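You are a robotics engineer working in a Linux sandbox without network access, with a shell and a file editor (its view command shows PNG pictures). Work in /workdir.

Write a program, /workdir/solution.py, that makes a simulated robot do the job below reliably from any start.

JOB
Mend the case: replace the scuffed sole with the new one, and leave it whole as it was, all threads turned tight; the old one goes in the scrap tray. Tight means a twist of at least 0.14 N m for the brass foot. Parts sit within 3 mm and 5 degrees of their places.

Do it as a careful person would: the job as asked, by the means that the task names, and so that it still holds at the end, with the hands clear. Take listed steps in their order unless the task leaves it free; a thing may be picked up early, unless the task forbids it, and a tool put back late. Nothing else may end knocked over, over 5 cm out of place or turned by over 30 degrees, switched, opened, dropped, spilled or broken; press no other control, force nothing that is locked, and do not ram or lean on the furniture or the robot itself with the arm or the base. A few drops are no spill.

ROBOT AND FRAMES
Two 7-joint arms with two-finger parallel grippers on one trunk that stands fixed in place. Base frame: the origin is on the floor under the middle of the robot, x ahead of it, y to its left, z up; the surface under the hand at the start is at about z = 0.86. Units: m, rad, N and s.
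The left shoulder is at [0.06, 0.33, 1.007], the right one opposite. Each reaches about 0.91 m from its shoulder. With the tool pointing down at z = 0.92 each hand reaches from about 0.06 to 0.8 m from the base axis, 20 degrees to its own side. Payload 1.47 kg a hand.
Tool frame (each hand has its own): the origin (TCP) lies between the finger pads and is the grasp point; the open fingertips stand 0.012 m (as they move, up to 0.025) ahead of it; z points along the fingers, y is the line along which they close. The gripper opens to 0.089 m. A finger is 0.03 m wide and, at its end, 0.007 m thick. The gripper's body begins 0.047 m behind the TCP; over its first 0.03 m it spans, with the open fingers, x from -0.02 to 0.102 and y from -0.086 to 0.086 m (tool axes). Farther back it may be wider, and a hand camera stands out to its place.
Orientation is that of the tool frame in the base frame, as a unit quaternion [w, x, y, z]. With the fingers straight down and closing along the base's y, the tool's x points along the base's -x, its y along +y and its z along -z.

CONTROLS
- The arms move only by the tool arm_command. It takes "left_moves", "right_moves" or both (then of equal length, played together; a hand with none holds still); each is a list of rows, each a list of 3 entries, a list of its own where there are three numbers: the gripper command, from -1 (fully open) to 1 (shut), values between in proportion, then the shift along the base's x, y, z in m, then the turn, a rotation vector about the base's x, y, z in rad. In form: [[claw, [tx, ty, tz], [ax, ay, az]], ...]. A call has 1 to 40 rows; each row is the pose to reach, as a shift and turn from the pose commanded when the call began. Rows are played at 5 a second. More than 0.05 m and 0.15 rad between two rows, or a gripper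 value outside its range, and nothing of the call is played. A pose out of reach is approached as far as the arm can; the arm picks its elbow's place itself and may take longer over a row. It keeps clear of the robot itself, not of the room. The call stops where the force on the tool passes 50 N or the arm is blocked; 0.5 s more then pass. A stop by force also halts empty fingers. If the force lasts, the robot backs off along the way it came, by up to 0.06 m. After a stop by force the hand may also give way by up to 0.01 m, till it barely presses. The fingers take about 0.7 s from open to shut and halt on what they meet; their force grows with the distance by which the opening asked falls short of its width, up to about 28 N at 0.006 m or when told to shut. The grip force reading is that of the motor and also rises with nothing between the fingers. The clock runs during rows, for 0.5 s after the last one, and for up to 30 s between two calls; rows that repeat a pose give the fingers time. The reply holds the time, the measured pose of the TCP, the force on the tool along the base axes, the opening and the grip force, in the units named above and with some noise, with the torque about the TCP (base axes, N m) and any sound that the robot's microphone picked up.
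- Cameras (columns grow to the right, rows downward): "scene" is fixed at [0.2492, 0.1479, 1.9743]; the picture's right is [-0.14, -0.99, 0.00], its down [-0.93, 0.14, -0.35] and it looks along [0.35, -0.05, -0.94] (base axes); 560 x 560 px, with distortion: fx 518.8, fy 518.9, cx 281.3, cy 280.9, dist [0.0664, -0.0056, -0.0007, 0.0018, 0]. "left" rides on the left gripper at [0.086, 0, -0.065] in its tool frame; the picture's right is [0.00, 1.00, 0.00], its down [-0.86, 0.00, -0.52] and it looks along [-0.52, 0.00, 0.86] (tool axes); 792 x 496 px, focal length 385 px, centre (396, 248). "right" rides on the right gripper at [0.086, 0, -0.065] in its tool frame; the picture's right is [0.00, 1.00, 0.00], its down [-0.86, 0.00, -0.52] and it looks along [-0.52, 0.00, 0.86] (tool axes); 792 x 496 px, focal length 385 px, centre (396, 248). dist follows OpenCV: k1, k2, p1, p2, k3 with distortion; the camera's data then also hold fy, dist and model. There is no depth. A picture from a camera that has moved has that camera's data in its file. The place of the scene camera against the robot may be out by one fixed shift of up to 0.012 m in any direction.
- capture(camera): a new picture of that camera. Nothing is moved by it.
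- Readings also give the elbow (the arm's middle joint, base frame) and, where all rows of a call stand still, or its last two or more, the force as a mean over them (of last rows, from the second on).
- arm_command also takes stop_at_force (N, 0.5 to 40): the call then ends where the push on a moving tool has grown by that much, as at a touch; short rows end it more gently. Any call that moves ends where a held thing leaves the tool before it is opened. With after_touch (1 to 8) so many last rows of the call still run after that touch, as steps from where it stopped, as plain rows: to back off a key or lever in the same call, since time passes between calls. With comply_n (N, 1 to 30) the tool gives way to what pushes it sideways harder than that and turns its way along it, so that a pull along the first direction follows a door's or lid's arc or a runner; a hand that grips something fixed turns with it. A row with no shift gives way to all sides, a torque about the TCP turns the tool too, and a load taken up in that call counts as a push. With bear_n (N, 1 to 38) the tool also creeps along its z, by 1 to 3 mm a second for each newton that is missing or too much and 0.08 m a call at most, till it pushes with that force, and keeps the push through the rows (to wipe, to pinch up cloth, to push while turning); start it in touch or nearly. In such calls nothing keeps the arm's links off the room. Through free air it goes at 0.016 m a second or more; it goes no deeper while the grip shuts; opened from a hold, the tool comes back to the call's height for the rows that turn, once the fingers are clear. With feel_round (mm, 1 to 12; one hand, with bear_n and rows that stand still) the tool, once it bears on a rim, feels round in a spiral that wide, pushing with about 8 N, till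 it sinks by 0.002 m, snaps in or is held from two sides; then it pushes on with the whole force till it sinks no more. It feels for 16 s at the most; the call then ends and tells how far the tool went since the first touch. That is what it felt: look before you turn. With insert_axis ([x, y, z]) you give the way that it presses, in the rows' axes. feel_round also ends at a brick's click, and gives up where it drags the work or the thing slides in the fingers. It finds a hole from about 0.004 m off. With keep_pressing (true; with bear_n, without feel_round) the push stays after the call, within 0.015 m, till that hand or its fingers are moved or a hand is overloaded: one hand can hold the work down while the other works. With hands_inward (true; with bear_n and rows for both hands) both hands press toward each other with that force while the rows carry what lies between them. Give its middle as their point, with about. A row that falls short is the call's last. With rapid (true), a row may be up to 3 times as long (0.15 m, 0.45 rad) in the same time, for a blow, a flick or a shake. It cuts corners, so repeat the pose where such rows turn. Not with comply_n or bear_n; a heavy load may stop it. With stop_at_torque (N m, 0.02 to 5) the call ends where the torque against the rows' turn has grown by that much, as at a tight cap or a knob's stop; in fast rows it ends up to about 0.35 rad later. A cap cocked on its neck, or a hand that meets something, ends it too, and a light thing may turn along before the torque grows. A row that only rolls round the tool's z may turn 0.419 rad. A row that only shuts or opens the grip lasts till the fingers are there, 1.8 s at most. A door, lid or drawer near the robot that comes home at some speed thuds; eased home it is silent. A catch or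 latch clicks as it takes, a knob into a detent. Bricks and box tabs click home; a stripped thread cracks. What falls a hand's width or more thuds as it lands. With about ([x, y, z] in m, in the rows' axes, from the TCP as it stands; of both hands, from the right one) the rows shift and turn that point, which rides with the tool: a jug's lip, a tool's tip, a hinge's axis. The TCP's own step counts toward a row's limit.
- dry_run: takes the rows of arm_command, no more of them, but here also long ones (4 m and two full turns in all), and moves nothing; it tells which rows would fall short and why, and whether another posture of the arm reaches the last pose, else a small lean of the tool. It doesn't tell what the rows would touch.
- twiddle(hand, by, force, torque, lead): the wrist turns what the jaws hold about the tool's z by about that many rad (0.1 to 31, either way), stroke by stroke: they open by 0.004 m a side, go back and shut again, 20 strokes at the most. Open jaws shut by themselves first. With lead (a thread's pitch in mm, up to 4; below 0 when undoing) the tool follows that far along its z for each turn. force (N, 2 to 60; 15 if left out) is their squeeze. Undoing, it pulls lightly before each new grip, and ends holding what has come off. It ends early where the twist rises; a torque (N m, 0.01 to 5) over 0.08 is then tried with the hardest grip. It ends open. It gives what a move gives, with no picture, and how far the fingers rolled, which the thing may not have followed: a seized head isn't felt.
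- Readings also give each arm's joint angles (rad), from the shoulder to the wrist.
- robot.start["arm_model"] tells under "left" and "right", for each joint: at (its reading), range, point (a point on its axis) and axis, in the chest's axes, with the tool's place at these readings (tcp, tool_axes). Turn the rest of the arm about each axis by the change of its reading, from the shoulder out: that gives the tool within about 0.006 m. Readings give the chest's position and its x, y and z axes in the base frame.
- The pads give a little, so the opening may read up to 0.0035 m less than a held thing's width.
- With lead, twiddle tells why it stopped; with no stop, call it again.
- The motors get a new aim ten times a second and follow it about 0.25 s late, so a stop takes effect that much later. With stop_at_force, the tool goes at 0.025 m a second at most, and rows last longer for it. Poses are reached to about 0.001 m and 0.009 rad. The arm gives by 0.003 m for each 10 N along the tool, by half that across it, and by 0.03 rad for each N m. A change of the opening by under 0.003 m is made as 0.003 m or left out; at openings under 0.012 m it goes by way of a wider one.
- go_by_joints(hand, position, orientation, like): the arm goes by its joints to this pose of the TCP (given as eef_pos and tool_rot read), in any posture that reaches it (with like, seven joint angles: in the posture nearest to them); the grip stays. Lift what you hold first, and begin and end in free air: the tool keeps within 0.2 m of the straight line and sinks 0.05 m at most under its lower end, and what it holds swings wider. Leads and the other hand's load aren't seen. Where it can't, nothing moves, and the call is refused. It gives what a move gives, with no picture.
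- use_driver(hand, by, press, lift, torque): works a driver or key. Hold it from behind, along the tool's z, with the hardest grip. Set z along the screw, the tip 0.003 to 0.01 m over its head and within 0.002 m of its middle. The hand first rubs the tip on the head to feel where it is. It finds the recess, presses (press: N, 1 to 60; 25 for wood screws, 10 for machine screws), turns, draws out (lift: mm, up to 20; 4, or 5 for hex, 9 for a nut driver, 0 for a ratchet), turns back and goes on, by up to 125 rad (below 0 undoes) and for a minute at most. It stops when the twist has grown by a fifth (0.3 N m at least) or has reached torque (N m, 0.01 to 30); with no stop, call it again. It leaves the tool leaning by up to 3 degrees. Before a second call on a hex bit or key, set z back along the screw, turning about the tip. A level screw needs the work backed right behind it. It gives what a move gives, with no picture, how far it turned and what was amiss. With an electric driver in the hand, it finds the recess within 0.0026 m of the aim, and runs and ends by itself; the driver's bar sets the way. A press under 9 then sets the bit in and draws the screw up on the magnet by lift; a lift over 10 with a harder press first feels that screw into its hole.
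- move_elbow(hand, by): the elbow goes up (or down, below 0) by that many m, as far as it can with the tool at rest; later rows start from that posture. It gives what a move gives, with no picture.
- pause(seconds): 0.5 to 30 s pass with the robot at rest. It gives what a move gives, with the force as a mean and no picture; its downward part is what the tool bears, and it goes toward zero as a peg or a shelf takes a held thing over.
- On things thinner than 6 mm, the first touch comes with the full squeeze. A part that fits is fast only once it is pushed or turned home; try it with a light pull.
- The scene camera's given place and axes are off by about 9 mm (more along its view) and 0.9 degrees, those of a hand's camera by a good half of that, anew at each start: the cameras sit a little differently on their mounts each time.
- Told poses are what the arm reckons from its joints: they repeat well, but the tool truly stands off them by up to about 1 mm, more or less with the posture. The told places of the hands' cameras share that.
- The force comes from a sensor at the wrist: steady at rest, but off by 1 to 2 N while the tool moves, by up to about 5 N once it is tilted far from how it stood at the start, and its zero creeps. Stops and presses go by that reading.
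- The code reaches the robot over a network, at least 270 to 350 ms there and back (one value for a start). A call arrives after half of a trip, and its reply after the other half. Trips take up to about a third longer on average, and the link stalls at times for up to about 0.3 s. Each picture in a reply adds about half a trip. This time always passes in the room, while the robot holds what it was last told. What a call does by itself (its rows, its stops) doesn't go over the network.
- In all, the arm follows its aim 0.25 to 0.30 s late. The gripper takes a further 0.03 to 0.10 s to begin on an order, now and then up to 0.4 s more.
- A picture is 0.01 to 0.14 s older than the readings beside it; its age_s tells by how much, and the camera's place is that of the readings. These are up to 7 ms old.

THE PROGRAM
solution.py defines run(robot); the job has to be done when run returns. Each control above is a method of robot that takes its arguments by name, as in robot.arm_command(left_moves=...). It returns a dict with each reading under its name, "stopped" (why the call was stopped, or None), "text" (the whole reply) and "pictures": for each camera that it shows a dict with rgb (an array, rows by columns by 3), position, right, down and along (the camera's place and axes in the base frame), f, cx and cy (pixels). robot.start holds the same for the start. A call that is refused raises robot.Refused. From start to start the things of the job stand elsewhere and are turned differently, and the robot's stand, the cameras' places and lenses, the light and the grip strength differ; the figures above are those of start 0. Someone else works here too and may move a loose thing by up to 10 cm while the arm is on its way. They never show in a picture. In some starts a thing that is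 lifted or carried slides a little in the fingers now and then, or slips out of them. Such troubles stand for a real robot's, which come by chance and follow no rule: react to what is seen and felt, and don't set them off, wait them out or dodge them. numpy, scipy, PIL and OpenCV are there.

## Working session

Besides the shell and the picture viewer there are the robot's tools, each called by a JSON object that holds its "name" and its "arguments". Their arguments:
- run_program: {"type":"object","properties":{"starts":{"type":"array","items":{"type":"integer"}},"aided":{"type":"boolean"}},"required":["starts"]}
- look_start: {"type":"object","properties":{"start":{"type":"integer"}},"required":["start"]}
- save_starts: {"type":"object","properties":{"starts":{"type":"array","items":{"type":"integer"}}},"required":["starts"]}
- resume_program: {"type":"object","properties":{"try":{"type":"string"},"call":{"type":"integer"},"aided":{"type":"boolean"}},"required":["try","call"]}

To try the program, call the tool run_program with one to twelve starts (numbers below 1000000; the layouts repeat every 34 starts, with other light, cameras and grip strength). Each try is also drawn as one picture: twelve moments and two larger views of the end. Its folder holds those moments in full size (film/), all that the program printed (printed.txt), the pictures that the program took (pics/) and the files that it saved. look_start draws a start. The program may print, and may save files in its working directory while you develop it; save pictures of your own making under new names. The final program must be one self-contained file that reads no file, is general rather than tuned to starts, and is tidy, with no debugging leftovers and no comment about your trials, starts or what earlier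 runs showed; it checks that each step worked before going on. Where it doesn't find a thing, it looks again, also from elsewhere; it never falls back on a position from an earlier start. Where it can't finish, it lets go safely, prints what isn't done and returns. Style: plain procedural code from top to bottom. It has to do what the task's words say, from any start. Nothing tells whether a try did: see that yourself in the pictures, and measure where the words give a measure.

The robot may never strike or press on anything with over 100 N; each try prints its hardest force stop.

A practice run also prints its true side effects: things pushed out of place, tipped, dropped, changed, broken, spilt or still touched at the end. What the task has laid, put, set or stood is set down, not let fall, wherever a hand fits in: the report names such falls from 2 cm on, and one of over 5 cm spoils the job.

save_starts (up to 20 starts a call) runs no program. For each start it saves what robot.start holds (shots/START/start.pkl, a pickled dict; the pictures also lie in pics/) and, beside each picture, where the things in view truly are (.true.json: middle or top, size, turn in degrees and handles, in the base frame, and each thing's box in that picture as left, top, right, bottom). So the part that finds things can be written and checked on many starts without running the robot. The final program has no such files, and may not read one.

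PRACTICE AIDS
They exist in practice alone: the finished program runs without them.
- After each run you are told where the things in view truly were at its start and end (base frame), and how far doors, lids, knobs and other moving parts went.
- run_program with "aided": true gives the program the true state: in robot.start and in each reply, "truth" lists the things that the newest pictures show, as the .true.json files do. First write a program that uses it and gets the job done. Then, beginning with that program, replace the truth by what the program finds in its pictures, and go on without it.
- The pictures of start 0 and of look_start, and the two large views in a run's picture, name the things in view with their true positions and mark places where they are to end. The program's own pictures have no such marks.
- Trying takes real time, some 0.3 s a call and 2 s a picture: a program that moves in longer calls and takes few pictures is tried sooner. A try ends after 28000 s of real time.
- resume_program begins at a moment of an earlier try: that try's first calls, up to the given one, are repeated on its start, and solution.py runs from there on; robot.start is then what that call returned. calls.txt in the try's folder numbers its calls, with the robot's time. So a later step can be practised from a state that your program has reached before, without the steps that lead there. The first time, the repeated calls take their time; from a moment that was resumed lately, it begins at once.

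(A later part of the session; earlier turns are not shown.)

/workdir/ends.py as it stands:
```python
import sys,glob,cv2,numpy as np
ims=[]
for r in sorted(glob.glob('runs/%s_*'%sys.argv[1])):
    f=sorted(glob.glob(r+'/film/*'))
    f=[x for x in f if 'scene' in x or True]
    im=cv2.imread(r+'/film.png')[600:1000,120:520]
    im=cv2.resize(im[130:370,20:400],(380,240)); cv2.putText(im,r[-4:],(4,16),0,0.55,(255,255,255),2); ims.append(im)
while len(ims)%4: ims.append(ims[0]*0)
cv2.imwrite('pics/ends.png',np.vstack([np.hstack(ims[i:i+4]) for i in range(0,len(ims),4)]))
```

{"name": "run_program", "arguments": {"starts": [5013,5014,5015,5016,5017,5018,5019,5020,5021,5022,5023]}}

```text
start 5013: the program ran to its end; ended at 1078 s after 496 calls; force stops 0; side effects: none; picture: runs/041_start5013/film.png
truly, at the start (base frame, m): green vanity case middle [0.572, 0.021, 0.92], turned -81.0 degrees; new sole middle [0.679, 0.344, 0.882], turned -46.0 degrees; guard rim middle [0.576, 0.022, 0.968], turned -81.0 degrees; brass foot middle [0.517, 0.096, 0.98], turned -81.0 degrees; brass foot middle [0.542, -0.067, 0.98], turned -81.0 degrees; brass foot middle [0.611, 0.11, 0.98], turned -81.0 degrees; brass foot middle [0.636, -0.052, 0.98], turned -81.0 degrees; scuffed sole middle [0.576, 0.022, 0.974], turned -81.0 degrees; scrap tray top [0.732, -0.271, 0.863], turned -94.0 degrees
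truly, at the end (base frame, m): green vanity case middle [0.573, 0.025, 0.92], turned -81.0 degrees; new sole middle [0.576, 0.026, 0.974], turned -81.0 degrees; guard rim middle [0.576, 0.027, 0.968], turned -81.0 degrees; brass foot middle [0.518, 0.1, 0.98], turned 68.0 degrees; brass foot middle [0.542, -0.062, 0.98], turned 35.0 degrees; brass foot middle [0.612, 0.114, 0.98], turned -13.0 degrees; brass foot middle [0.636, -0.048, 0.98], turned 38.0 degrees; scuffed sole middle [0.732, -0.271, 0.878], turned -94.0 degrees; scrap tray top [0.732, -0.271, 0.863], turned -94.0 degrees
Done: the new sole is on, the feet are tight, and the old sole is in the tray.

start 5014: the program ran to its end; ended at 1514 s after 761 calls; force stops 0; side effects: none; picture: runs/041_start5014/film.png
truly, at the start (base frame, m): green vanity case middle [0.617, 0.142, 0.92], turned -136.0 degrees; new sole middle [0.547, 0.52, 0.882], turned -101.0 degrees; guard rim middle [0.62, 0.138, 0.968], turned -136.0 degrees; brass foot middle [0.646, 0.23, 0.98], turned -136.0 degrees; brass foot middle [0.528, 0.115, 0.98], turned -136.0 degrees; brass foot middle [0.712, 0.162, 0.98], turned -136.0 degrees; brass foot middle [0.595, 0.047, 0.98], turned -136.0 degrees; scuffed sole middle [0.62, 0.138, 0.974], turned -136.0 degrees; scrap tray top [0.55, -0.186, 0.863], turned -69.0 degrees; scrap tray middle [0.55, -0.186, 0.875], turned -69.0 degrees
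truly, at the end (base frame, m): green vanity case middle [0.623, 0.148, 0.92], turned -135.0 degrees; new sole middle [0.626, 0.145, 0.974], turned -135.0 degrees; guard rim middle [0.626, 0.146, 0.968], turned -135.0 degrees; brass foot middle [0.65, 0.237, 0.98], turned 2.0 degrees; brass foot middle [0.534, 0.12, 0.98], turned -50.0 degrees; brass foot middle [0.717, 0.17, 0.98], turned -64.0 degrees; brass foot middle [0.602, 0.054, 0.98], turned -16.0 degrees; scuffed sole middle [0.551, -0.186, 0.878], turned -69.0 degrees; scrap tray top [0.55, -0.186, 0.863], turned -69.0 degrees; repair board middle [0.565, 0.494, 0.864], turned -95.0 degrees
Done: the new sole is on, the feet are tight, and the old sole is in the tray.

start 5015: the program ran to its end; ended at 1133 s after 525 calls; force stops 0; side effects: none; picture: runs/041_start5015/film.png
truly, at the start (base frame, m): green vanity case middle [0.575, 0.142, 0.92], turned -43.0 degrees; new sole middle [0.647, 0.533, 0.882], turned -105.0 degrees; guard rim middle [0.578, 0.145, 0.968], turned -43.0 degrees; brass foot middle [0.486, 0.166, 0.98], turned -43.0 degrees; brass foot middle [0.606, 0.054, 0.98], turned -43.0 degrees; brass foot middle [0.55, 0.236, 0.98], turned -43.0 degrees; brass foot middle [0.671, 0.124, 0.98], turned -43.0 degrees; scuffed sole middle [0.578, 0.145, 0.974], turned -43.0 degrees; scrap tray top [0.662, -0.177, 0.863], turned -116.0 degrees
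truly, at the end (base frame, m): green vanity case middle [0.574, 0.141, 0.92], turned -44.0 degrees; new sole middle [0.577, 0.143, 0.974], turned -43.0 degrees; guard rim middle [0.577, 0.144, 0.968], turned -44.0 degrees; brass foot middle [0.485, 0.166, 0.98], turned 86.0 degrees; brass foot middle [0.604, 0.053, 0.98], turned 65.0 degrees; brass foot middle [0.551, 0.235, 0.98], turned 107.0 degrees; brass foot middle [0.669, 0.122, 0.98], turned 53.0 degrees; scuffed sole middle [0.663, -0.177, 0.878], turned -116.0 degrees; scrap tray top [0.662, -0.177, 0.863], turned -116.0 degrees; repair board middle [0.606, 0.487, 0.864], turned -88.0 degrees
Done: the new sole is on, the feet are tight, and the old sole is in the tray.

start 5016: the program ran to its end; ended at 1007 s after 470 calls; force stops 0; side effects: none; picture: runs/041_start5016/film.png
truly, at the start (base frame, m): green vanity case middle [0.511, 0.091, 0.92], turned -120.0 degrees; new sole middle [0.668, 0.373, 0.882], turned -47.0 degrees; guard rim middle [0.515, 0.088, 0.968], turned -120.0 degrees; brass foot middle [0.514, 0.183, 0.98], turned -120.0 degrees; brass foot middle [0.433, 0.041, 0.98], turned -120.0 degrees; brass foot middle [0.596, 0.136, 0.98], turned -120.0 degrees; brass foot middle [0.515, -0.006, 0.98], turned -120.0 degrees; scuffed sole middle [0.515, 0.088, 0.974], turned -120.0 degrees; scrap tray top [0.709, -0.215, 0.863], turned -86.0 degrees
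truly, at the end (base frame, m): green vanity case middle [0.51, 0.091, 0.92], turned -120.0 degrees; new sole middle [0.515, 0.089, 0.974], turned -120.0 degrees; guard rim middle [0.514, 0.089, 0.968], turned -120.0 degrees; brass foot middle [0.514, 0.184, 0.98], turned 39.0 degrees; brass foot middle [0.432, 0.042, 0.98], turned 35.0 degrees; brass foot middle [0.596, 0.136, 0.98], turned -7.0 degrees; brass foot middle [0.514, -0.006, 0.98], turned 15.0 degrees; scuffed sole middle [0.71, -0.215, 0.878], turned -87.0 degrees; scrap tray top [0.709, -0.215, 0.863], turned -86.0 degrees; repair board middle [0.619, 0.446, 0.864], turned -114.0 degrees
Done: the new sole is on, the feet are tight, and the old sole is in the tray.

start 5017: the program ran to its end; ended at 1144 s after 549 calls; force stops 0; side effects: none; picture: runs/041_start5017/film.png
truly, at the start (base frame, m): green vanity case middle [0.513, 0.012, 0.92], turned -90.0 degrees; new sole middle [0.595, 0.343, 0.882], turned 99.0 degrees; guard rim middle [0.518, 0.012, 0.968], turned -90.0 degrees; brass foot middle [0.47, 0.094, 0.98], turned -90.0 degrees; brass foot middle [0.471, -0.07, 0.98], turned -90.0 degrees; brass foot middle [0.565, 0.094, 0.98], turned -90.0 degrees; brass foot middle [0.566, -0.07, 0.98], turned -90.0 degrees; scuffed sole middle [0.518, 0.012, 0.974], turned -90.0 degrees; scrap tray top [0.621, -0.273, 0.863], turned -70.0 degrees; repair board middle [0.555, 0.312, 0.864], turned -93.0 degrees; scrap tray middle [0.621, -0.273, 0.875], turned -70.0 degrees
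truly, at the end (base frame, m): green vanity case middle [0.512, 0.01, 0.92], turned -89.0 degrees; new sole middle [0.517, 0.01, 0.974], turned 91.0 degrees; guard rim middle [0.517, 0.01, 0.968], turned -89.0 degrees; brass foot middle [0.468, 0.092, 0.98], turned 58.0 degrees; brass foot middle [0.471, -0.072, 0.98], turned 61.0 degrees; brass foot middle [0.563, 0.093, 0.98], turned 44.0 degrees; brass foot middle [0.566, -0.071, 0.98], turned 163.0 degrees; scuffed sole middle [0.622, -0.273, 0.878], turned 109.0 degrees; scrap tray top [0.621, -0.273, 0.863], turned -70.0 degrees; repair board middle [0.555, 0.312, 0.864], turned -93.0 degrees
Done: the new sole is on, the feet are tight, and the old sole is in the tray.

start 5018: the program ran to its end; ended at 1261 s after 618 calls; force stops 0; side effects: none; picture: runs/041_start5018/film.png
truly, at the start (base frame, m): green vanity case middle [0.585, 0.2, 0.92], turned -54.0 degrees; new sole middle [0.655, 0.58, 0.882], turned 66.0 degrees; guard rim middle [0.588, 0.203, 0.968], turned -54.0 degrees; brass foot middle [0.501, 0.24, 0.98], turned -54.0 degrees; brass foot middle [0.599, 0.108, 0.98], turned -54.0 degrees; brass foot middle [0.578, 0.297, 0.98], turned -54.0 degrees; brass foot middle [0.675, 0.165, 0.98], turned -54.0 degrees; scuffed sole middle [0.588, 0.203, 0.974], turned -54.0 degrees; scrap tray top [0.571, -0.112, 0.863], turned -93.0 degrees; scrap tray middle [0.571, -0.112, 0.875], turned -93.0 degrees
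truly, at the end (base frame, m): green vanity case middle [0.583, 0.2, 0.92], turned -55.0 degrees; new sole middle [0.587, 0.203, 0.974], turned 126.0 degrees; guard rim middle [0.587, 0.203, 0.968], turned -54.0 degrees; brass foot middle [0.501, 0.242, 0.98], turned 106.0 degrees; brass foot middle [0.596, 0.109, 0.98], turned -138.0 degrees; brass foot middle [0.578, 0.297, 0.98], turned 71.0 degrees; brass foot middle [0.673, 0.164, 0.98], turned 52.0 degrees; scuffed sole middle [0.572, -0.112, 0.878], turned -93.0 degrees; scrap tray top [0.571, -0.112, 0.863], turned -93.0 degrees; repair board middle [0.608, 0.51, 0.864], turned -92.0 degrees
Done: the new sole is on, the feet are tight, and the old sole is in the tray.

start 5019: the program ran to its end; ended at 1251 s after 621 calls; force stops 0; side effects: none; picture: runs/041_start5019/film.png
truly, at the start (base frame, m): green vanity case middle [0.628, 0.096, 0.92], turned -92.0 degrees; new sole middle [0.569, 0.415, 0.882], turned 124.0 degrees; guard rim middle [0.633, 0.096, 0.968], turned -92.0 degrees; brass foot middle [0.588, 0.18, 0.98], turned -92.0 degrees; brass foot middle [0.583, 0.016, 0.98], turned -92.0 degrees; brass foot middle [0.683, 0.177, 0.98], turned -92.0 degrees; brass foot middle [0.678, 0.013, 0.98], turned -92.0 degrees; scuffed sole middle [0.633, 0.096, 0.974], turned -92.0 degrees; scrap tray top [0.556, -0.246, 0.863], turned -97.0 degrees; scrap tray middle [0.556, -0.246, 0.875], turned -97.0 degrees
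truly, at the end (base frame, m): green vanity case middle [0.624, 0.09, 0.92], turned -93.0 degrees; new sole middle [0.629, 0.089, 0.974], turned 87.0 degrees; guard rim middle [0.629, 0.089, 0.968], turned -93.0 degrees; brass foot middle [0.586, 0.174, 0.98], turned -47.0 degrees; brass foot middle [0.577, 0.01, 0.98], turned 37.0 degrees; brass foot middle [0.68, 0.169, 0.98], turned 21.0 degrees; brass foot middle [0.672, 0.006, 0.98], turned 42.0 degrees; scuffed sole middle [0.555, -0.246, 0.878], turned -97.0 degrees; scrap tray top [0.556, -0.246, 0.863], turned -97.0 degrees; repair board middle [0.619, 0.427, 0.864], turned -90.0 degrees
Done: the new sole is on, the feet are tight, and the old sole is in the tray.

start 5020: the program ran to its end; ended at 1072 s after 478 calls; force stops 0; side effects: none; picture: runs/041_start5020/film.png
truly, at the start (base frame, m): green vanity case middle [0.518, 0.07, 0.92], turned -98.0 degrees; new sole middle [0.637, 0.388, 0.882], turned 46.0 degrees; guard rim middle [0.522, 0.069, 0.968], turned -98.0 degrees; brass foot middle [0.487, 0.157, 0.98], turned -98.0 degrees; brass foot middle [0.464, -0.005, 0.98], turned -98.0 degrees; brass foot middle [0.581, 0.144, 0.98], turned -98.0 degrees; brass foot middle [0.558, -0.018, 0.98], turned -98.0 degrees; scuffed sole middle [0.522, 0.069, 0.974], turned -98.0 degrees; scrap tray top [0.666, -0.278, 0.863], turned -97.0 degrees; repair board middle [0.568, 0.387, 0.864], turned -104.0 degrees
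truly, at the end (base frame, m): green vanity case middle [0.517, 0.069, 0.92], turned -98.0 degrees; new sole middle [0.522, 0.068, 0.974], turned 82.0 degrees; guard rim middle [0.522, 0.068, 0.968], turned -98.0 degrees; brass foot middle [0.486, 0.156, 0.98], turned 62.0 degrees; brass foot middle [0.462, -0.006, 0.98], turned 27.0 degrees; brass foot middle [0.58, 0.142, 0.98], turned 44.0 degrees; brass foot middle [0.556, -0.02, 0.98], turned 12.0 degrees; scuffed sole middle [0.667, -0.279, 0.878], turned 83.0 degrees; scrap tray top [0.666, -0.278, 0.863], turned -97.0 degrees; repair board middle [0.568, 0.387, 0.864], turned -104.0 degrees
Done: the new sole is on, the feet are tight, and the old sole is in the tray.

start 5021: the program ran to its end; ended at 1098 s after 518 calls; force stops 0; side effects: none; picture: runs/041_start5021/film.png
truly, at the start (base frame, m): green vanity case middle [0.572, 0.138, 0.92], turned -50.0 degrees; new sole middle [0.62, 0.412, 0.882], turned -177.0 degrees; guard rim middle [0.575, 0.141, 0.968], turned -50.0 degrees; brass foot middle [0.486, 0.173, 0.98], turned -50.0 degrees; brass foot middle [0.591, 0.047, 0.98], turned -50.0 degrees; brass foot middle [0.559, 0.234, 0.98], turned -50.0 degrees; brass foot middle [0.664, 0.108, 0.98], turned -50.0 degrees; scuffed sole middle [0.575, 0.141, 0.974], turned -50.0 degrees; scrap tray top [0.644, -0.188, 0.863], turned -98.0 degrees; scrap tray middle [0.644, -0.188, 0.875], turned -98.0 degrees
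truly, at the end (base frame, m): green vanity case middle [0.569, 0.141, 0.92], turned -50.0 degrees; new sole middle [0.574, 0.145, 0.974], turned 130.0 degrees; guard rim middle [0.574, 0.144, 0.968], turned -50.0 degrees; brass foot middle [0.484, 0.177, 0.98], turned 82.0 degrees; brass foot middle [0.589, 0.051, 0.98], turned 80.0 degrees; brass foot middle [0.557, 0.238, 0.98], turned 116.0 degrees; brass foot middle [0.662, 0.112, 0.98], turned -12.0 degrees; scuffed sole middle [0.645, -0.188, 0.878], turned -98.0 degrees; scrap tray top [0.644, -0.188, 0.863], turned -98.0 degrees; repair board middle [0.566, 0.469, 0.864], turned -83.0 degrees
Done: the new sole is on, the feet are tight, and the old sole is in the tray.

start 5022: the program ran to its end; ended at 1014 s after 496 calls; force stops 0; side effects: none; picture: runs/041_start5022/film.png
truly, at the start (base frame, m): green vanity case middle [0.639, 0.18, 0.92], turned -85.0 degrees; new sole middle [0.68, 0.486, 0.882], turned -72.0 degrees; guard rim middle [0.644, 0.18, 0.968], turned -85.0 degrees; brass foot middle [0.589, 0.258, 0.98], turned -85.0 degrees; brass foot middle [0.603, 0.095, 0.98], turned -85.0 degrees; brass foot middle [0.684, 0.266, 0.98], turned -85.0 degrees; brass foot middle [0.698, 0.103, 0.98], turned -85.0 degrees; scuffed sole middle [0.644, 0.18, 0.974], turned -85.0 degrees; scrap tray top [0.652, -0.146, 0.863], turned -58.0 degrees
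truly, at the end (base frame, m): green vanity case middle [0.636, 0.176, 0.92], turned -86.0 degrees; new sole middle [0.64, 0.177, 0.974], turned -86.0 degrees; guard rim middle [0.64, 0.176, 0.968], turned -86.0 degrees; brass foot middle [0.587, 0.255, 0.98], turned 78.0 degrees; brass foot middle [0.599, 0.091, 0.98], turned 41.0 degrees; brass foot middle [0.682, 0.261, 0.98], turned -7.0 degrees; brass foot middle [0.694, 0.098, 0.98], turned 22.0 degrees; scuffed sole middle [0.653, -0.145, 0.878], turned -58.0 degrees; scrap tray top [0.652, -0.146, 0.863], turned -58.0 degrees
Done: the new sole is on, the feet are tight, and the old sole is in the tray.

start 5023: the program ran to its end; ended at 1096 s after 509 calls; force stops 0; side effects: none; picture: runs/041_start5023/film.png
truly, at the start (base frame, m): green vanity case middle [0.531, 0.121, 0.92], turned -82.0 degrees; new sole middle [0.673, 0.508, 0.882], turned 108.0 degrees; guard rim middle [0.536, 0.122, 0.968], turned -82.0 degrees; brass foot middle [0.477, 0.196, 0.98], turned -82.0 degrees; brass foot middle [0.5, 0.034, 0.98], turned -82.0 degrees; brass foot middle [0.571, 0.21, 0.98], turned -82.0 degrees; brass foot middle [0.594, 0.047, 0.98], turned -82.0 degrees; scuffed sole middle [0.536, 0.122, 0.974], turned -82.0 degrees; scrap tray top [0.724, -0.163, 0.863], turned -96.0 degrees
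truly, at the end (base frame, m): green vanity case middle [0.533, 0.121, 0.92], turned -81.0 degrees; new sole middle [0.537, 0.122, 0.974], turned 99.0 degrees; guard rim middle [0.538, 0.122, 0.968], turned -81.0 degrees; brass foot middle [0.478, 0.196, 0.98], turned 58.0 degrees; brass foot middle [0.502, 0.034, 0.98], turned 63.0 degrees; brass foot middle [0.572, 0.21, 0.98], turned 141.0 degrees; brass foot middle [0.596, 0.048, 0.98], turned 9.0 degrees; scuffed sole middle [0.724, -0.162, 0.878], turned -96.0 degrees; scrap tray top [0.724, -0.163, 0.863], turned -96.0 degrees
Done: the new sole is on, the feet are tight, and the old sole is in the tray.
```

```bash
cd /workdir && md5sum solution.py final_v1.py && ls runs | cut -c1-3 | sort | uniq -c | tail -3 && python ends.py 041 && for n in $(seq 5024 5034); do echo -n "$((n % 34)) "; done
```

```text
c6c00e3cbb5929cb728a88b9218f76fd  solution.py
c6c00e3cbb5929cb728a88b9218f76fd  final_v1.py
     12 039
     12 040
     11 041
26 27 28 29 30 31 32 33 0 1 2 
```

View /workdir/pics/ends.png

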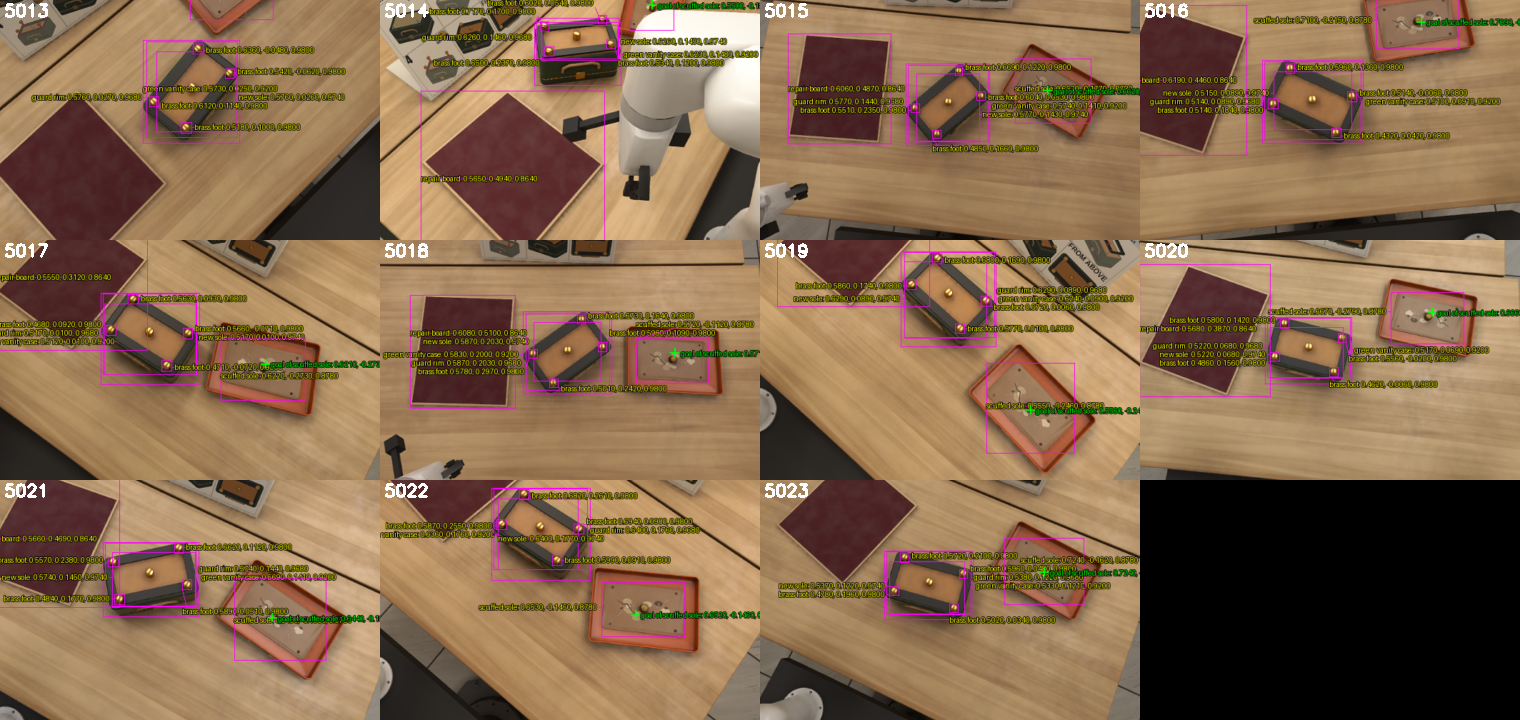

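{"name": "run_program", "arguments": {"starts": [5024,5025,5026,5027,5028,5029,5030,5031,5032,5033,5034]}}

```text
start 5024: the program ran to its end; ended at 1076 s after 496 calls; force stops 0; side effects: none; picture: runs/042_start5024/film.png
truly, at the start (base frame, m): green vanity case middle [0.584, 0.096, 0.92], turned -62.0 degrees; new sole middle [0.588, 0.412, 0.882], turned -6.0 degrees; guard rim middle [0.588, 0.098, 0.968], turned -62.0 degrees; brass foot middle [0.507, 0.148, 0.98], turned -62.0 degrees; brass foot middle [0.584, 0.003, 0.98], turned -62.0 degrees; brass foot middle [0.591, 0.193, 0.98], turned -62.0 degrees; brass foot middle [0.668, 0.048, 0.98], turned -62.0 degrees; scuffed sole middle [0.588, 0.098, 0.974], turned -62.0 degrees; scrap tray top [0.642, -0.221, 0.863], turned -81.0 degrees; scrap tray middle [0.642, -0.221, 0.875], turned -81.0 degrees
truly, at the end (base frame, m): green vanity case middle [0.581, 0.099, 0.92], turned -61.0 degrees; new sole middle [0.585, 0.1, 0.974], turned -61.0 degrees; guard rim middle [0.585, 0.1, 0.968], turned -61.0 degrees; brass foot middle [0.504, 0.15, 0.98], turned 52.0 degrees; brass foot middle [0.583, 0.006, 0.98], turned 53.0 degrees; brass foot middle [0.587, 0.196, 0.98], turned 103.0 degrees; brass foot middle [0.666, 0.052, 0.98], turned 39.0 degrees; scuffed sole middle [0.643, -0.221, 0.878], turned -81.0 degrees; scrap tray top [0.642, -0.221, 0.863], turned -81.0 degrees
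Done: the new sole is on, the feet are tight, and the old sole is in the tray.

start 5025: the program ran to its end; ended at 1010 s after 468 calls; force stops 0; side effects: none; picture: runs/042_start5025/film.png
truly, at the start (base frame, m): green vanity case middle [0.456, 0.14, 0.92], turned -80.0 degrees; new sole middle [0.658, 0.516, 0.882], turned -78.0 degrees; guard rim middle [0.46, 0.141, 0.968], turned -80.0 degrees; brass foot middle [0.399, 0.213, 0.98], turned -80.0 degrees; brass foot middle [0.427, 0.052, 0.98], turned -80.0 degrees; brass foot middle [0.493, 0.23, 0.98], turned -80.0 degrees; brass foot middle [0.521, 0.068, 0.98], turned -80.0 degrees; scuffed sole middle [0.46, 0.141, 0.974], turned -80.0 degrees; scrap tray top [0.661, -0.151, 0.863], turned -92.0 degrees; scrap tray middle [0.661, -0.151, 0.875], turned -92.0 degrees
truly, at the end (base frame, m): green vanity case middle [0.454, 0.136, 0.92], turned -80.0 degrees; new sole middle [0.459, 0.136, 0.974], turned -81.0 degrees; guard rim middle [0.458, 0.137, 0.968], turned -80.0 degrees; brass foot middle [0.398, 0.209, 0.98], turned -13.0 degrees; brass foot middle [0.426, 0.048, 0.98], turned 72.0 degrees; brass foot middle [0.492, 0.225, 0.98], turned 69.0 degrees; brass foot middle [0.519, 0.063, 0.98], turned 59.0 degrees; scuffed sole middle [0.662, -0.152, 0.878], turned 88.0 degrees; scrap tray top [0.661, -0.151, 0.863], turned -92.0 degrees; repair board middle [0.592, 0.46, 0.864], turned -91.0 degrees
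Done: the new sole is on, the feet are tight, and the old sole is in the tray.

start 5026: the program ran to its end; ended at 1064 s after 498 calls; force stops 0; side effects: none; picture: runs/042_start5026/film.png
truly, at the start (base frame, m): green vanity case middle [0.504, 0.053, 0.92], turned -116.0 degrees; new sole middle [0.626, 0.378, 0.882], turned -17.0 degrees; guard rim middle [0.508, 0.051, 0.968], turned -116.0 degrees; brass foot middle [0.502, 0.146, 0.98], turned -116.0 degrees; brass foot middle [0.429, -0.001, 0.98], turned -116.0 degrees; brass foot middle [0.587, 0.104, 0.98], turned -116.0 degrees; brass foot middle [0.514, -0.043, 0.98], turned -116.0 degrees; scuffed sole middle [0.508, 0.051, 0.974], turned -116.0 degrees; scrap tray top [0.57, -0.264, 0.863], turned -76.0 degrees; scrap tray middle [0.57, -0.264, 0.875], turned -76.0 degrees
truly, at the end (base frame, m): green vanity case middle [0.501, 0.048, 0.92], turned -117.0 degrees; new sole middle [0.504, 0.045, 0.974], turned -117.0 degrees; guard rim middle [0.504, 0.045, 0.968], turned -117.0 degrees; brass foot middle [0.499, 0.141, 0.98], turned 43.0 degrees; brass foot middle [0.425, -0.006, 0.98], turned 12.0 degrees; brass foot middle [0.584, 0.098, 0.98], turned 1.0 degrees; brass foot middle [0.51, -0.049, 0.98], turned 4.0 degrees; scuffed sole middle [0.571, -0.264, 0.878], turned -76.0 degrees; scrap tray top [0.57, -0.264, 0.863], turned -76.0 degrees; repair board middle [0.588, 0.367, 0.864], turned -101.0 degrees
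Done: the new sole is on, the feet are tight, and the old sole is in the tray.

start 5027: the program ran to its end; ended at 1063 s after 503 calls; force stops 0; side effects: none; picture: runs/042_start5027/film.png
truly, at the start (base frame, m): green vanity case middle [0.498, 0.189, 0.92], turned -128.0 degrees; new sole middle [0.675, 0.604, 0.882], turned -135.0 degrees; guard rim middle [0.501, 0.187, 0.968], turned -128.0 degrees; brass foot middle [0.515, 0.28, 0.98], turned -128.0 degrees; brass foot middle [0.413, 0.152, 0.98], turned -128.0 degrees; brass foot middle [0.589, 0.221, 0.98], turned -128.0 degrees; brass foot middle [0.487, 0.093, 0.98], turned -128.0 degrees; scuffed sole middle [0.501, 0.187, 0.974], turned -128.0 degrees; scrap tray top [0.581, -0.138, 0.863], turned -88.0 degrees; scrap tray middle [0.581, -0.138, 0.875], turned -88.0 degrees
truly, at the end (base frame, m): green vanity case middle [0.498, 0.189, 0.92], turned -128.0 degrees; new sole middle [0.502, 0.186, 0.974], turned 52.0 degrees; guard rim middle [0.502, 0.187, 0.968], turned -129.0 degrees; brass foot middle [0.515, 0.28, 0.98], turned 30.0 degrees; brass foot middle [0.413, 0.152, 0.98], turned -1.0 degrees; brass foot middle [0.589, 0.221, 0.98], turned -67.0 degrees; brass foot middle [0.487, 0.093, 0.98], turned 26.0 degrees; scuffed sole middle [0.58, -0.138, 0.878], turned -88.0 degrees; scrap tray top [0.581, -0.138, 0.863], turned -88.0 degrees; repair board middle [0.553, 0.518, 0.864], turned -82.0 degrees
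Done: the new sole is on, the feet are tight, and the old sole is in the tray.

start 5028: the program ran to its end; ended at 1184 s after 544 calls; force stops 0; side effects: none; picture: runs/042_start5028/film.png
truly, at the start (base frame, m): green vanity case middle [0.532, 0.106, 0.92], turned -98.0 degrees; new sole middle [0.733, 0.476, 0.882], turned 26.0 degrees; guard rim middle [0.537, 0.105, 0.968], turned -98.0 degrees; brass foot middle [0.501, 0.193, 0.98], turned -98.0 degrees; brass foot middle [0.479, 0.03, 0.98], turned -98.0 degrees; brass foot middle [0.595, 0.18, 0.98], turned -98.0 degrees; brass foot middle [0.573, 0.017, 0.98], turned -98.0 degrees; scuffed sole middle [0.537, 0.105, 0.974], turned -98.0 degrees; scrap tray top [0.548, -0.21, 0.863], turned -100.0 degrees; scrap tray middle [0.548, -0.21, 0.875], turned -100.0 degrees
truly, at the end (base frame, m): green vanity case middle [0.533, 0.108, 0.92], turned -97.0 degrees; new sole middle [0.538, 0.107, 0.974], turned 82.0 degrees; guard rim middle [0.537, 0.107, 0.968], turned -97.0 degrees; brass foot middle [0.501, 0.195, 0.98], turned 74.0 degrees; brass foot middle [0.48, 0.032, 0.98], turned 38.0 degrees; brass foot middle [0.595, 0.182, 0.98], turned -6.0 degrees; brass foot middle [0.574, 0.02, 0.98], turned 159.0 degrees; scuffed sole middle [0.55, -0.209, 0.878], turned 79.0 degrees; scrap tray top [0.548, -0.21, 0.863], turned -100.0 degrees
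Done: the new sole is on, the feet are tight, and the old sole is in the tray.

start 5029: the program ran to its end; ended at 1312 s after 601 calls; force stops 0; side effects: none; picture: runs/042_start5029/film.png
truly, at the start (base frame, m): green vanity case middle [0.576, 0.034, 0.92], turned -68.0 degrees; new sole middle [0.637, 0.35, 0.882], turned -151.0 degrees; guard rim middle [0.58, 0.036, 0.968], turned -68.0 degrees; brass foot middle [0.505, 0.094, 0.98], turned -68.0 degrees; brass foot middle [0.568, -0.058, 0.98], turned -68.0 degrees; brass foot middle [0.593, 0.13, 0.98], turned -68.0 degrees; brass foot middle [0.655, -0.022, 0.98], turned -68.0 degrees; scuffed sole middle [0.58, 0.036, 0.974], turned -68.0 degrees; scrap tray top [0.674, -0.294, 0.863], turned -70.0 degrees; scrap tray middle [0.674, -0.294, 0.875], turned -70.0 degrees
truly, at the end (base frame, m): green vanity case middle [0.574, 0.042, 0.92], turned -68.0 degrees; new sole middle [0.579, 0.043, 0.974], turned -68.0 degrees; guard rim middle [0.578, 0.043, 0.968], turned -68.0 degrees; brass foot middle [0.503, 0.102, 0.98], turned 72.0 degrees; brass foot middle [0.564, -0.05, 0.98], turned 145.0 degrees; brass foot middle [0.591, 0.137, 0.98], turned 92.0 degrees; brass foot middle [0.652, -0.015, 0.98], turned 48.0 degrees; scuffed sole middle [0.675, -0.294, 0.878], turned 109.0 degrees; scrap tray top [0.674, -0.294, 0.863], turned -70.0 degrees
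Done: the new sole is on, the feet are tight, and the old sole is in the tray.

start 5030: the program ran to its end; ended at 1100 s after 519 calls; force stops 0; side effects: none; picture: runs/042_start5030/film.png
truly, at the start (base frame, m): green vanity case middle [0.572, 0.095, 0.92], turned -93.0 degrees; new sole middle [0.83, 0.462, 0.882], turned 144.0 degrees; guard rim middle [0.576, 0.095, 0.968], turned -93.0 degrees; brass foot middle [0.533, 0.179, 0.98], turned -93.0 degrees; brass foot middle [0.524, 0.015, 0.98], turned -93.0 degrees; brass foot middle [0.628, 0.174, 0.98], turned -93.0 degrees; brass foot middle [0.619, 0.01, 0.98], turned -93.0 degrees; scuffed sole middle [0.576, 0.095, 0.974], turned -93.0 degrees; scrap tray top [0.757, -0.203, 0.863], turned -62.0 degrees
truly, at the end (base frame, m): green vanity case middle [0.571, 0.093, 0.92], turned -93.0 degrees; new sole middle [0.576, 0.092, 0.974], turned -93.0 degrees; guard rim middle [0.576, 0.092, 0.968], turned -93.0 degrees; brass foot middle [0.532, 0.177, 0.98], turned 70.0 degrees; brass foot middle [0.524, 0.013, 0.98], turned 27.0 degrees; brass foot middle [0.627, 0.172, 0.98], turned 42.0 degrees; brass foot middle [0.619, 0.008, 0.98], turned 12.0 degrees; scuffed sole middle [0.756, -0.204, 0.878], turned 118.0 degrees; scrap tray top [0.757, -0.203, 0.863], turned -62.0 degrees
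Done: the new sole is on, the feet are tight, and the old sole is in the tray.

start 5031: the program ran to its end; ended at 1096 s after 533 calls; force stops 0; side effects: none; picture: runs/042_start5031/film.png
truly, at the start (base frame, m): green vanity case middle [0.581, -0.01, 0.92], turned -62.0 degrees; new sole middle [0.71, 0.35, 0.882], turned -74.0 degrees; guard rim middle [0.584, -0.008, 0.968], turned -62.0 degrees; brass foot middle [0.504, 0.043, 0.98], turned -62.0 degrees; brass foot middle [0.581, -0.102, 0.98], turned -62.0 degrees; brass foot middle [0.588, 0.087, 0.98], turned -62.0 degrees; brass foot middle [0.665, -0.058, 0.98], turned -62.0 degrees; scuffed sole middle [0.584, -0.008, 0.974], turned -62.0 degrees; scrap tray top [0.656, -0.328, 0.863], turned -87.0 degrees; repair board middle [0.6, 0.299, 0.864], turned -86.0 degrees
truly, at the end (base frame, m): green vanity case middle [0.577, -0.006, 0.92], turned -63.0 degrees; new sole middle [0.582, -0.004, 0.974], turned -63.0 degrees; guard rim middle [0.582, -0.005, 0.968], turned -62.0 degrees; brass foot middle [0.501, 0.047, 0.98], turned 86.0 degrees; brass foot middle [0.576, -0.099, 0.98], turned 47.0 degrees; brass foot middle [0.586, 0.091, 0.98], turned 84.0 degrees; brass foot middle [0.661, -0.055, 0.98], turned 41.0 degrees; scuffed sole middle [0.656, -0.329, 0.878], turned -87.0 degrees; scrap tray top [0.656, -0.328, 0.863], turned -87.0 degrees
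Done: the new sole is on, the feet are tight, and the old sole is in the tray.

start 5032: the program ran to its end; ended at 1100 s after 503 calls; force stops 0; side effects: none; picture: runs/042_start5032/film.png
truly, at the start (base frame, m): green vanity case middle [0.544, 0.034, 0.92], turned -104.0 degrees; new sole middle [0.565, 0.451, 0.882], turned -112.0 degrees; guard rim middle [0.549, 0.033, 0.968], turned -104.0 degrees; brass foot middle [0.522, 0.124, 0.98], turned -104.0 degrees; brass foot middle [0.483, -0.035, 0.98], turned -104.0 degrees; brass foot middle [0.614, 0.102, 0.98], turned -104.0 degrees; brass foot middle [0.575, -0.058, 0.98], turned -104.0 degrees; scuffed sole middle [0.549, 0.033, 0.974], turned -104.0 degrees; scrap tray top [0.605, -0.282, 0.863], turned -102.0 degrees; repair board middle [0.529, 0.373, 0.864], turned -81.0 degrees; scrap tray middle [0.605, -0.282, 0.875], turned -102.0 degrees
truly, at the end (base frame, m): green vanity case middle [0.541, 0.035, 0.92], turned -104.0 degrees; new sole middle [0.546, 0.034, 0.974], turned -104.0 degrees; guard rim middle [0.546, 0.033, 0.968], turned -104.0 degrees; brass foot middle [0.52, 0.125, 0.98], turned 54.0 degrees; brass foot middle [0.48, -0.033, 0.98], turned 2.0 degrees; brass foot middle [0.612, 0.102, 0.98], turned -4.0 degrees; brass foot middle [0.572, -0.057, 0.98], turned 6.0 degrees; scuffed sole middle [0.605, -0.282, 0.878], turned 78.0 degrees; scrap tray top [0.605, -0.282, 0.863], turned -102.0 degrees; repair board middle [0.529, 0.373, 0.864], turned -81.0 degrees
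Done: the new sole is on, the feet are tight, and the old sole is in the tray.

start 5033: the program ran to its end; ended at 1134 s after 541 calls; force stops 0; side effects: none; picture: runs/042_start5033/film.png
truly, at the start (base frame, m): green vanity case middle [0.579, 0.034, 0.92], turned -97.0 degrees; new sole middle [0.648, 0.447, 0.882], turned 138.0 degrees; guard rim middle [0.584, 0.033, 0.968], turned -97.0 degrees; brass foot middle [0.547, 0.12, 0.98], turned -97.0 degrees; brass foot middle [0.526, -0.042, 0.98], turned -97.0 degrees; brass foot middle [0.641, 0.108, 0.98], turned -97.0 degrees; brass foot middle [0.62, -0.054, 0.98], turned -97.0 degrees; scuffed sole middle [0.584, 0.033, 0.974], turned -97.0 degrees; scrap tray top [0.509, -0.286, 0.863], turned -78.0 degrees; repair board middle [0.55, 0.374, 0.864], turned -84.0 degrees; scrap tray middle [0.509, -0.286, 0.875], turned -78.0 degrees
truly, at the end (base frame, m): green vanity case middle [0.576, 0.028, 0.92], turned -98.0 degrees; new sole middle [0.58, 0.028, 0.974], turned 82.0 degrees; guard rim middle [0.579, 0.028, 0.968], turned -99.0 degrees; brass foot middle [0.545, 0.115, 0.98], turned 66.0 degrees; brass foot middle [0.521, -0.047, 0.98], turned 22.0 degrees; brass foot middle [0.639, 0.101, 0.98], turned 16.0 degrees; brass foot middle [0.615, -0.061, 0.98], turned 11.0 degrees; scuffed sole middle [0.509, -0.286, 0.878], turned -78.0 degrees; scrap tray top [0.509, -0.286, 0.863], turned -78.0 degrees; repair board middle [0.55, 0.374, 0.864], turned -84.0 degrees; scrap tray middle [0.509, -0.286, 0.875], turned -78.0 degrees
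Done: the new sole is on, the feet are tight, and the old sole is in the tray.

start 5034: the program ran to its end; ended at 1316 s after 661 calls; force stops 0; side effects: none; picture: runs/042_start5034/film.png
truly, at the start (base frame, m): green vanity case middle [0.606, 0.074, 0.92], turned -89.0 degrees; new sole middle [0.534, 0.379, 0.882], turned -100.0 degrees; guard rim middle [0.61, 0.074, 0.968], turned -89.0 degrees; brass foot middle [0.561, 0.155, 0.98], turned -89.0 degrees; brass foot middle [0.565, -0.009, 0.98], turned -89.0 degrees; brass foot middle [0.656, 0.158, 0.98], turned -89.0 degrees; brass foot middle [0.66, -0.006, 0.98], turned -89.0 degrees; scuffed sole middle [0.61, 0.074, 0.974], turned -89.0 degrees; scrap tray top [0.525, -0.243, 0.863], turned -65.0 degrees; scrap tray middle [0.525, -0.243, 0.875], turned -65.0 degrees
truly, at the end (base frame, m): green vanity case middle [0.605, 0.066, 0.92], turned -89.0 degrees; new sole middle [0.611, 0.067, 0.974], turned -89.0 degrees; guard rim middle [0.61, 0.067, 0.968], turned -89.0 degrees; brass foot middle [0.561, 0.148, 0.98], turned -7.0 degrees; brass foot middle [0.564, -0.016, 0.98], turned 61.0 degrees; brass foot middle [0.656, 0.149, 0.98], turned -39.0 degrees; brass foot middle [0.659, -0.015, 0.98], turned 13.0 degrees; scuffed sole middle [0.525, -0.243, 0.878], turned -65.0 degrees; scrap tray top [0.525, -0.243, 0.863], turned -65.0 degrees; repair board middle [0.608, 0.432, 0.864], turned -91.0 degrees; scrap tray middle [0.525, -0.243, 0.875], turned -65.0 degrees
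Done: the new sole is on, the feet are tight, and the old sole is in the tray.
```

```bash
cd /workdir && python ends.py 042 && md5sum solution.py final_v1.py runs/04[012]_*/solution.py | cut -c1-32 | uniq -c && ls runs/041_start5014/pics | head -4 && ls runs/041_start5014/pics/*.png | wc -l && for r in runs/04[012]_*; do echo -n "${r: -4}:$(grep -c capture $r/calls.txt) "; done; echo; cat $(ls runs/041_start5014/pics/*.json | sed -n 20p) | tr -d ' \n' | cut -c1-500
```

```text
     36 c6c00e3cbb5929cb728a88b9218f76fd
000_left.json
000_left.png
000_right.json
000_right.png
104
5001:75 5002:89 5003:75 5004:75 5005:73 5006:77 5007:83 5008:81 5009:79 5010:75 5011:73 5012:75 5013:75 5014:101 5015:79 5016:73 5017:90 5018:88 5019:87 5020:77 5021:78 5022:75 5023:78 5024:75 5025:73 5026:77 5027:78 5028:83 5029:91 5030:79 5031:80 5032:75 5033:85 5034:98 
{"position":[0.6275,0.0961,1.1546],"right":[-0.71,-0.7042,-0.0022],"down":[-0.6044,0.6077,0.5153],"along":[-0.3616,0.3672,-0.857],"f":384.8,"cx":396.0,"cy":248.0,"age_s":0.028}
```

View /workdir/pics/ends.png

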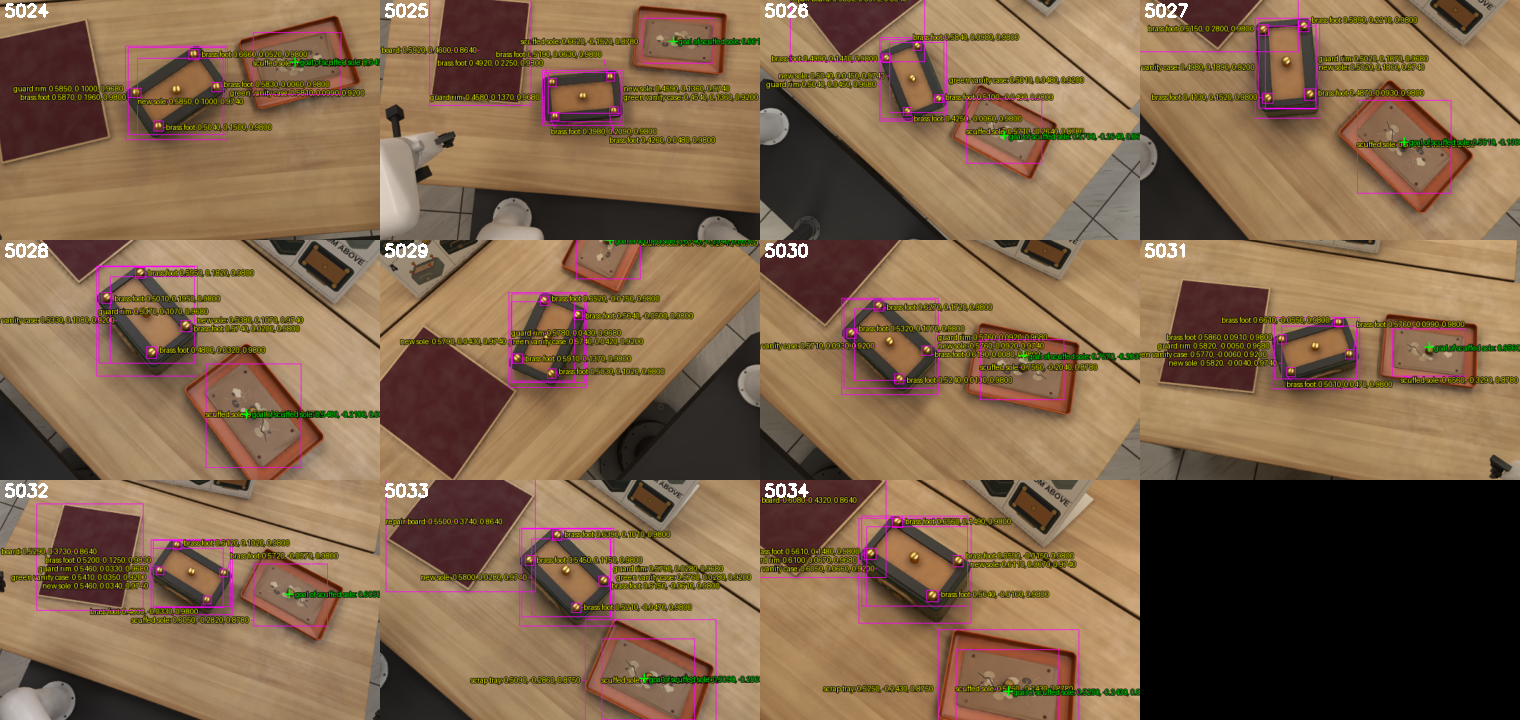

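```bash
cd /workdir && cat > sheet2.py <<'E'
import sys,glob,cv2,numpy as np
f=sorted(glob.glob('runs/%s/pics/*.png'%sys.argv[1]))[3:][14:]
ims=[]
for p in f:
    im=cv2.resize(cv2.imread(p)[60:460,146:646],(175,140),interpolation=cv2.INTER_AREA); cv2.putText(im,p.split('/')[-1][:3],(2,12),0,0.42,(0,255,255),1); ims.append(im)
while len(ims)%10: ims.append(ims[0]*0)
cv2.imwrite(sys.argv[2],np.vstack([np.hstack(ims[i:i+10]) for i in range(0,len(ims),10)]))
E
python sheet2.py 041_start5014 pics/long_a.png; python sheet2.py 042_start5034 pics/long_b.png
```

```text
(no output)
```

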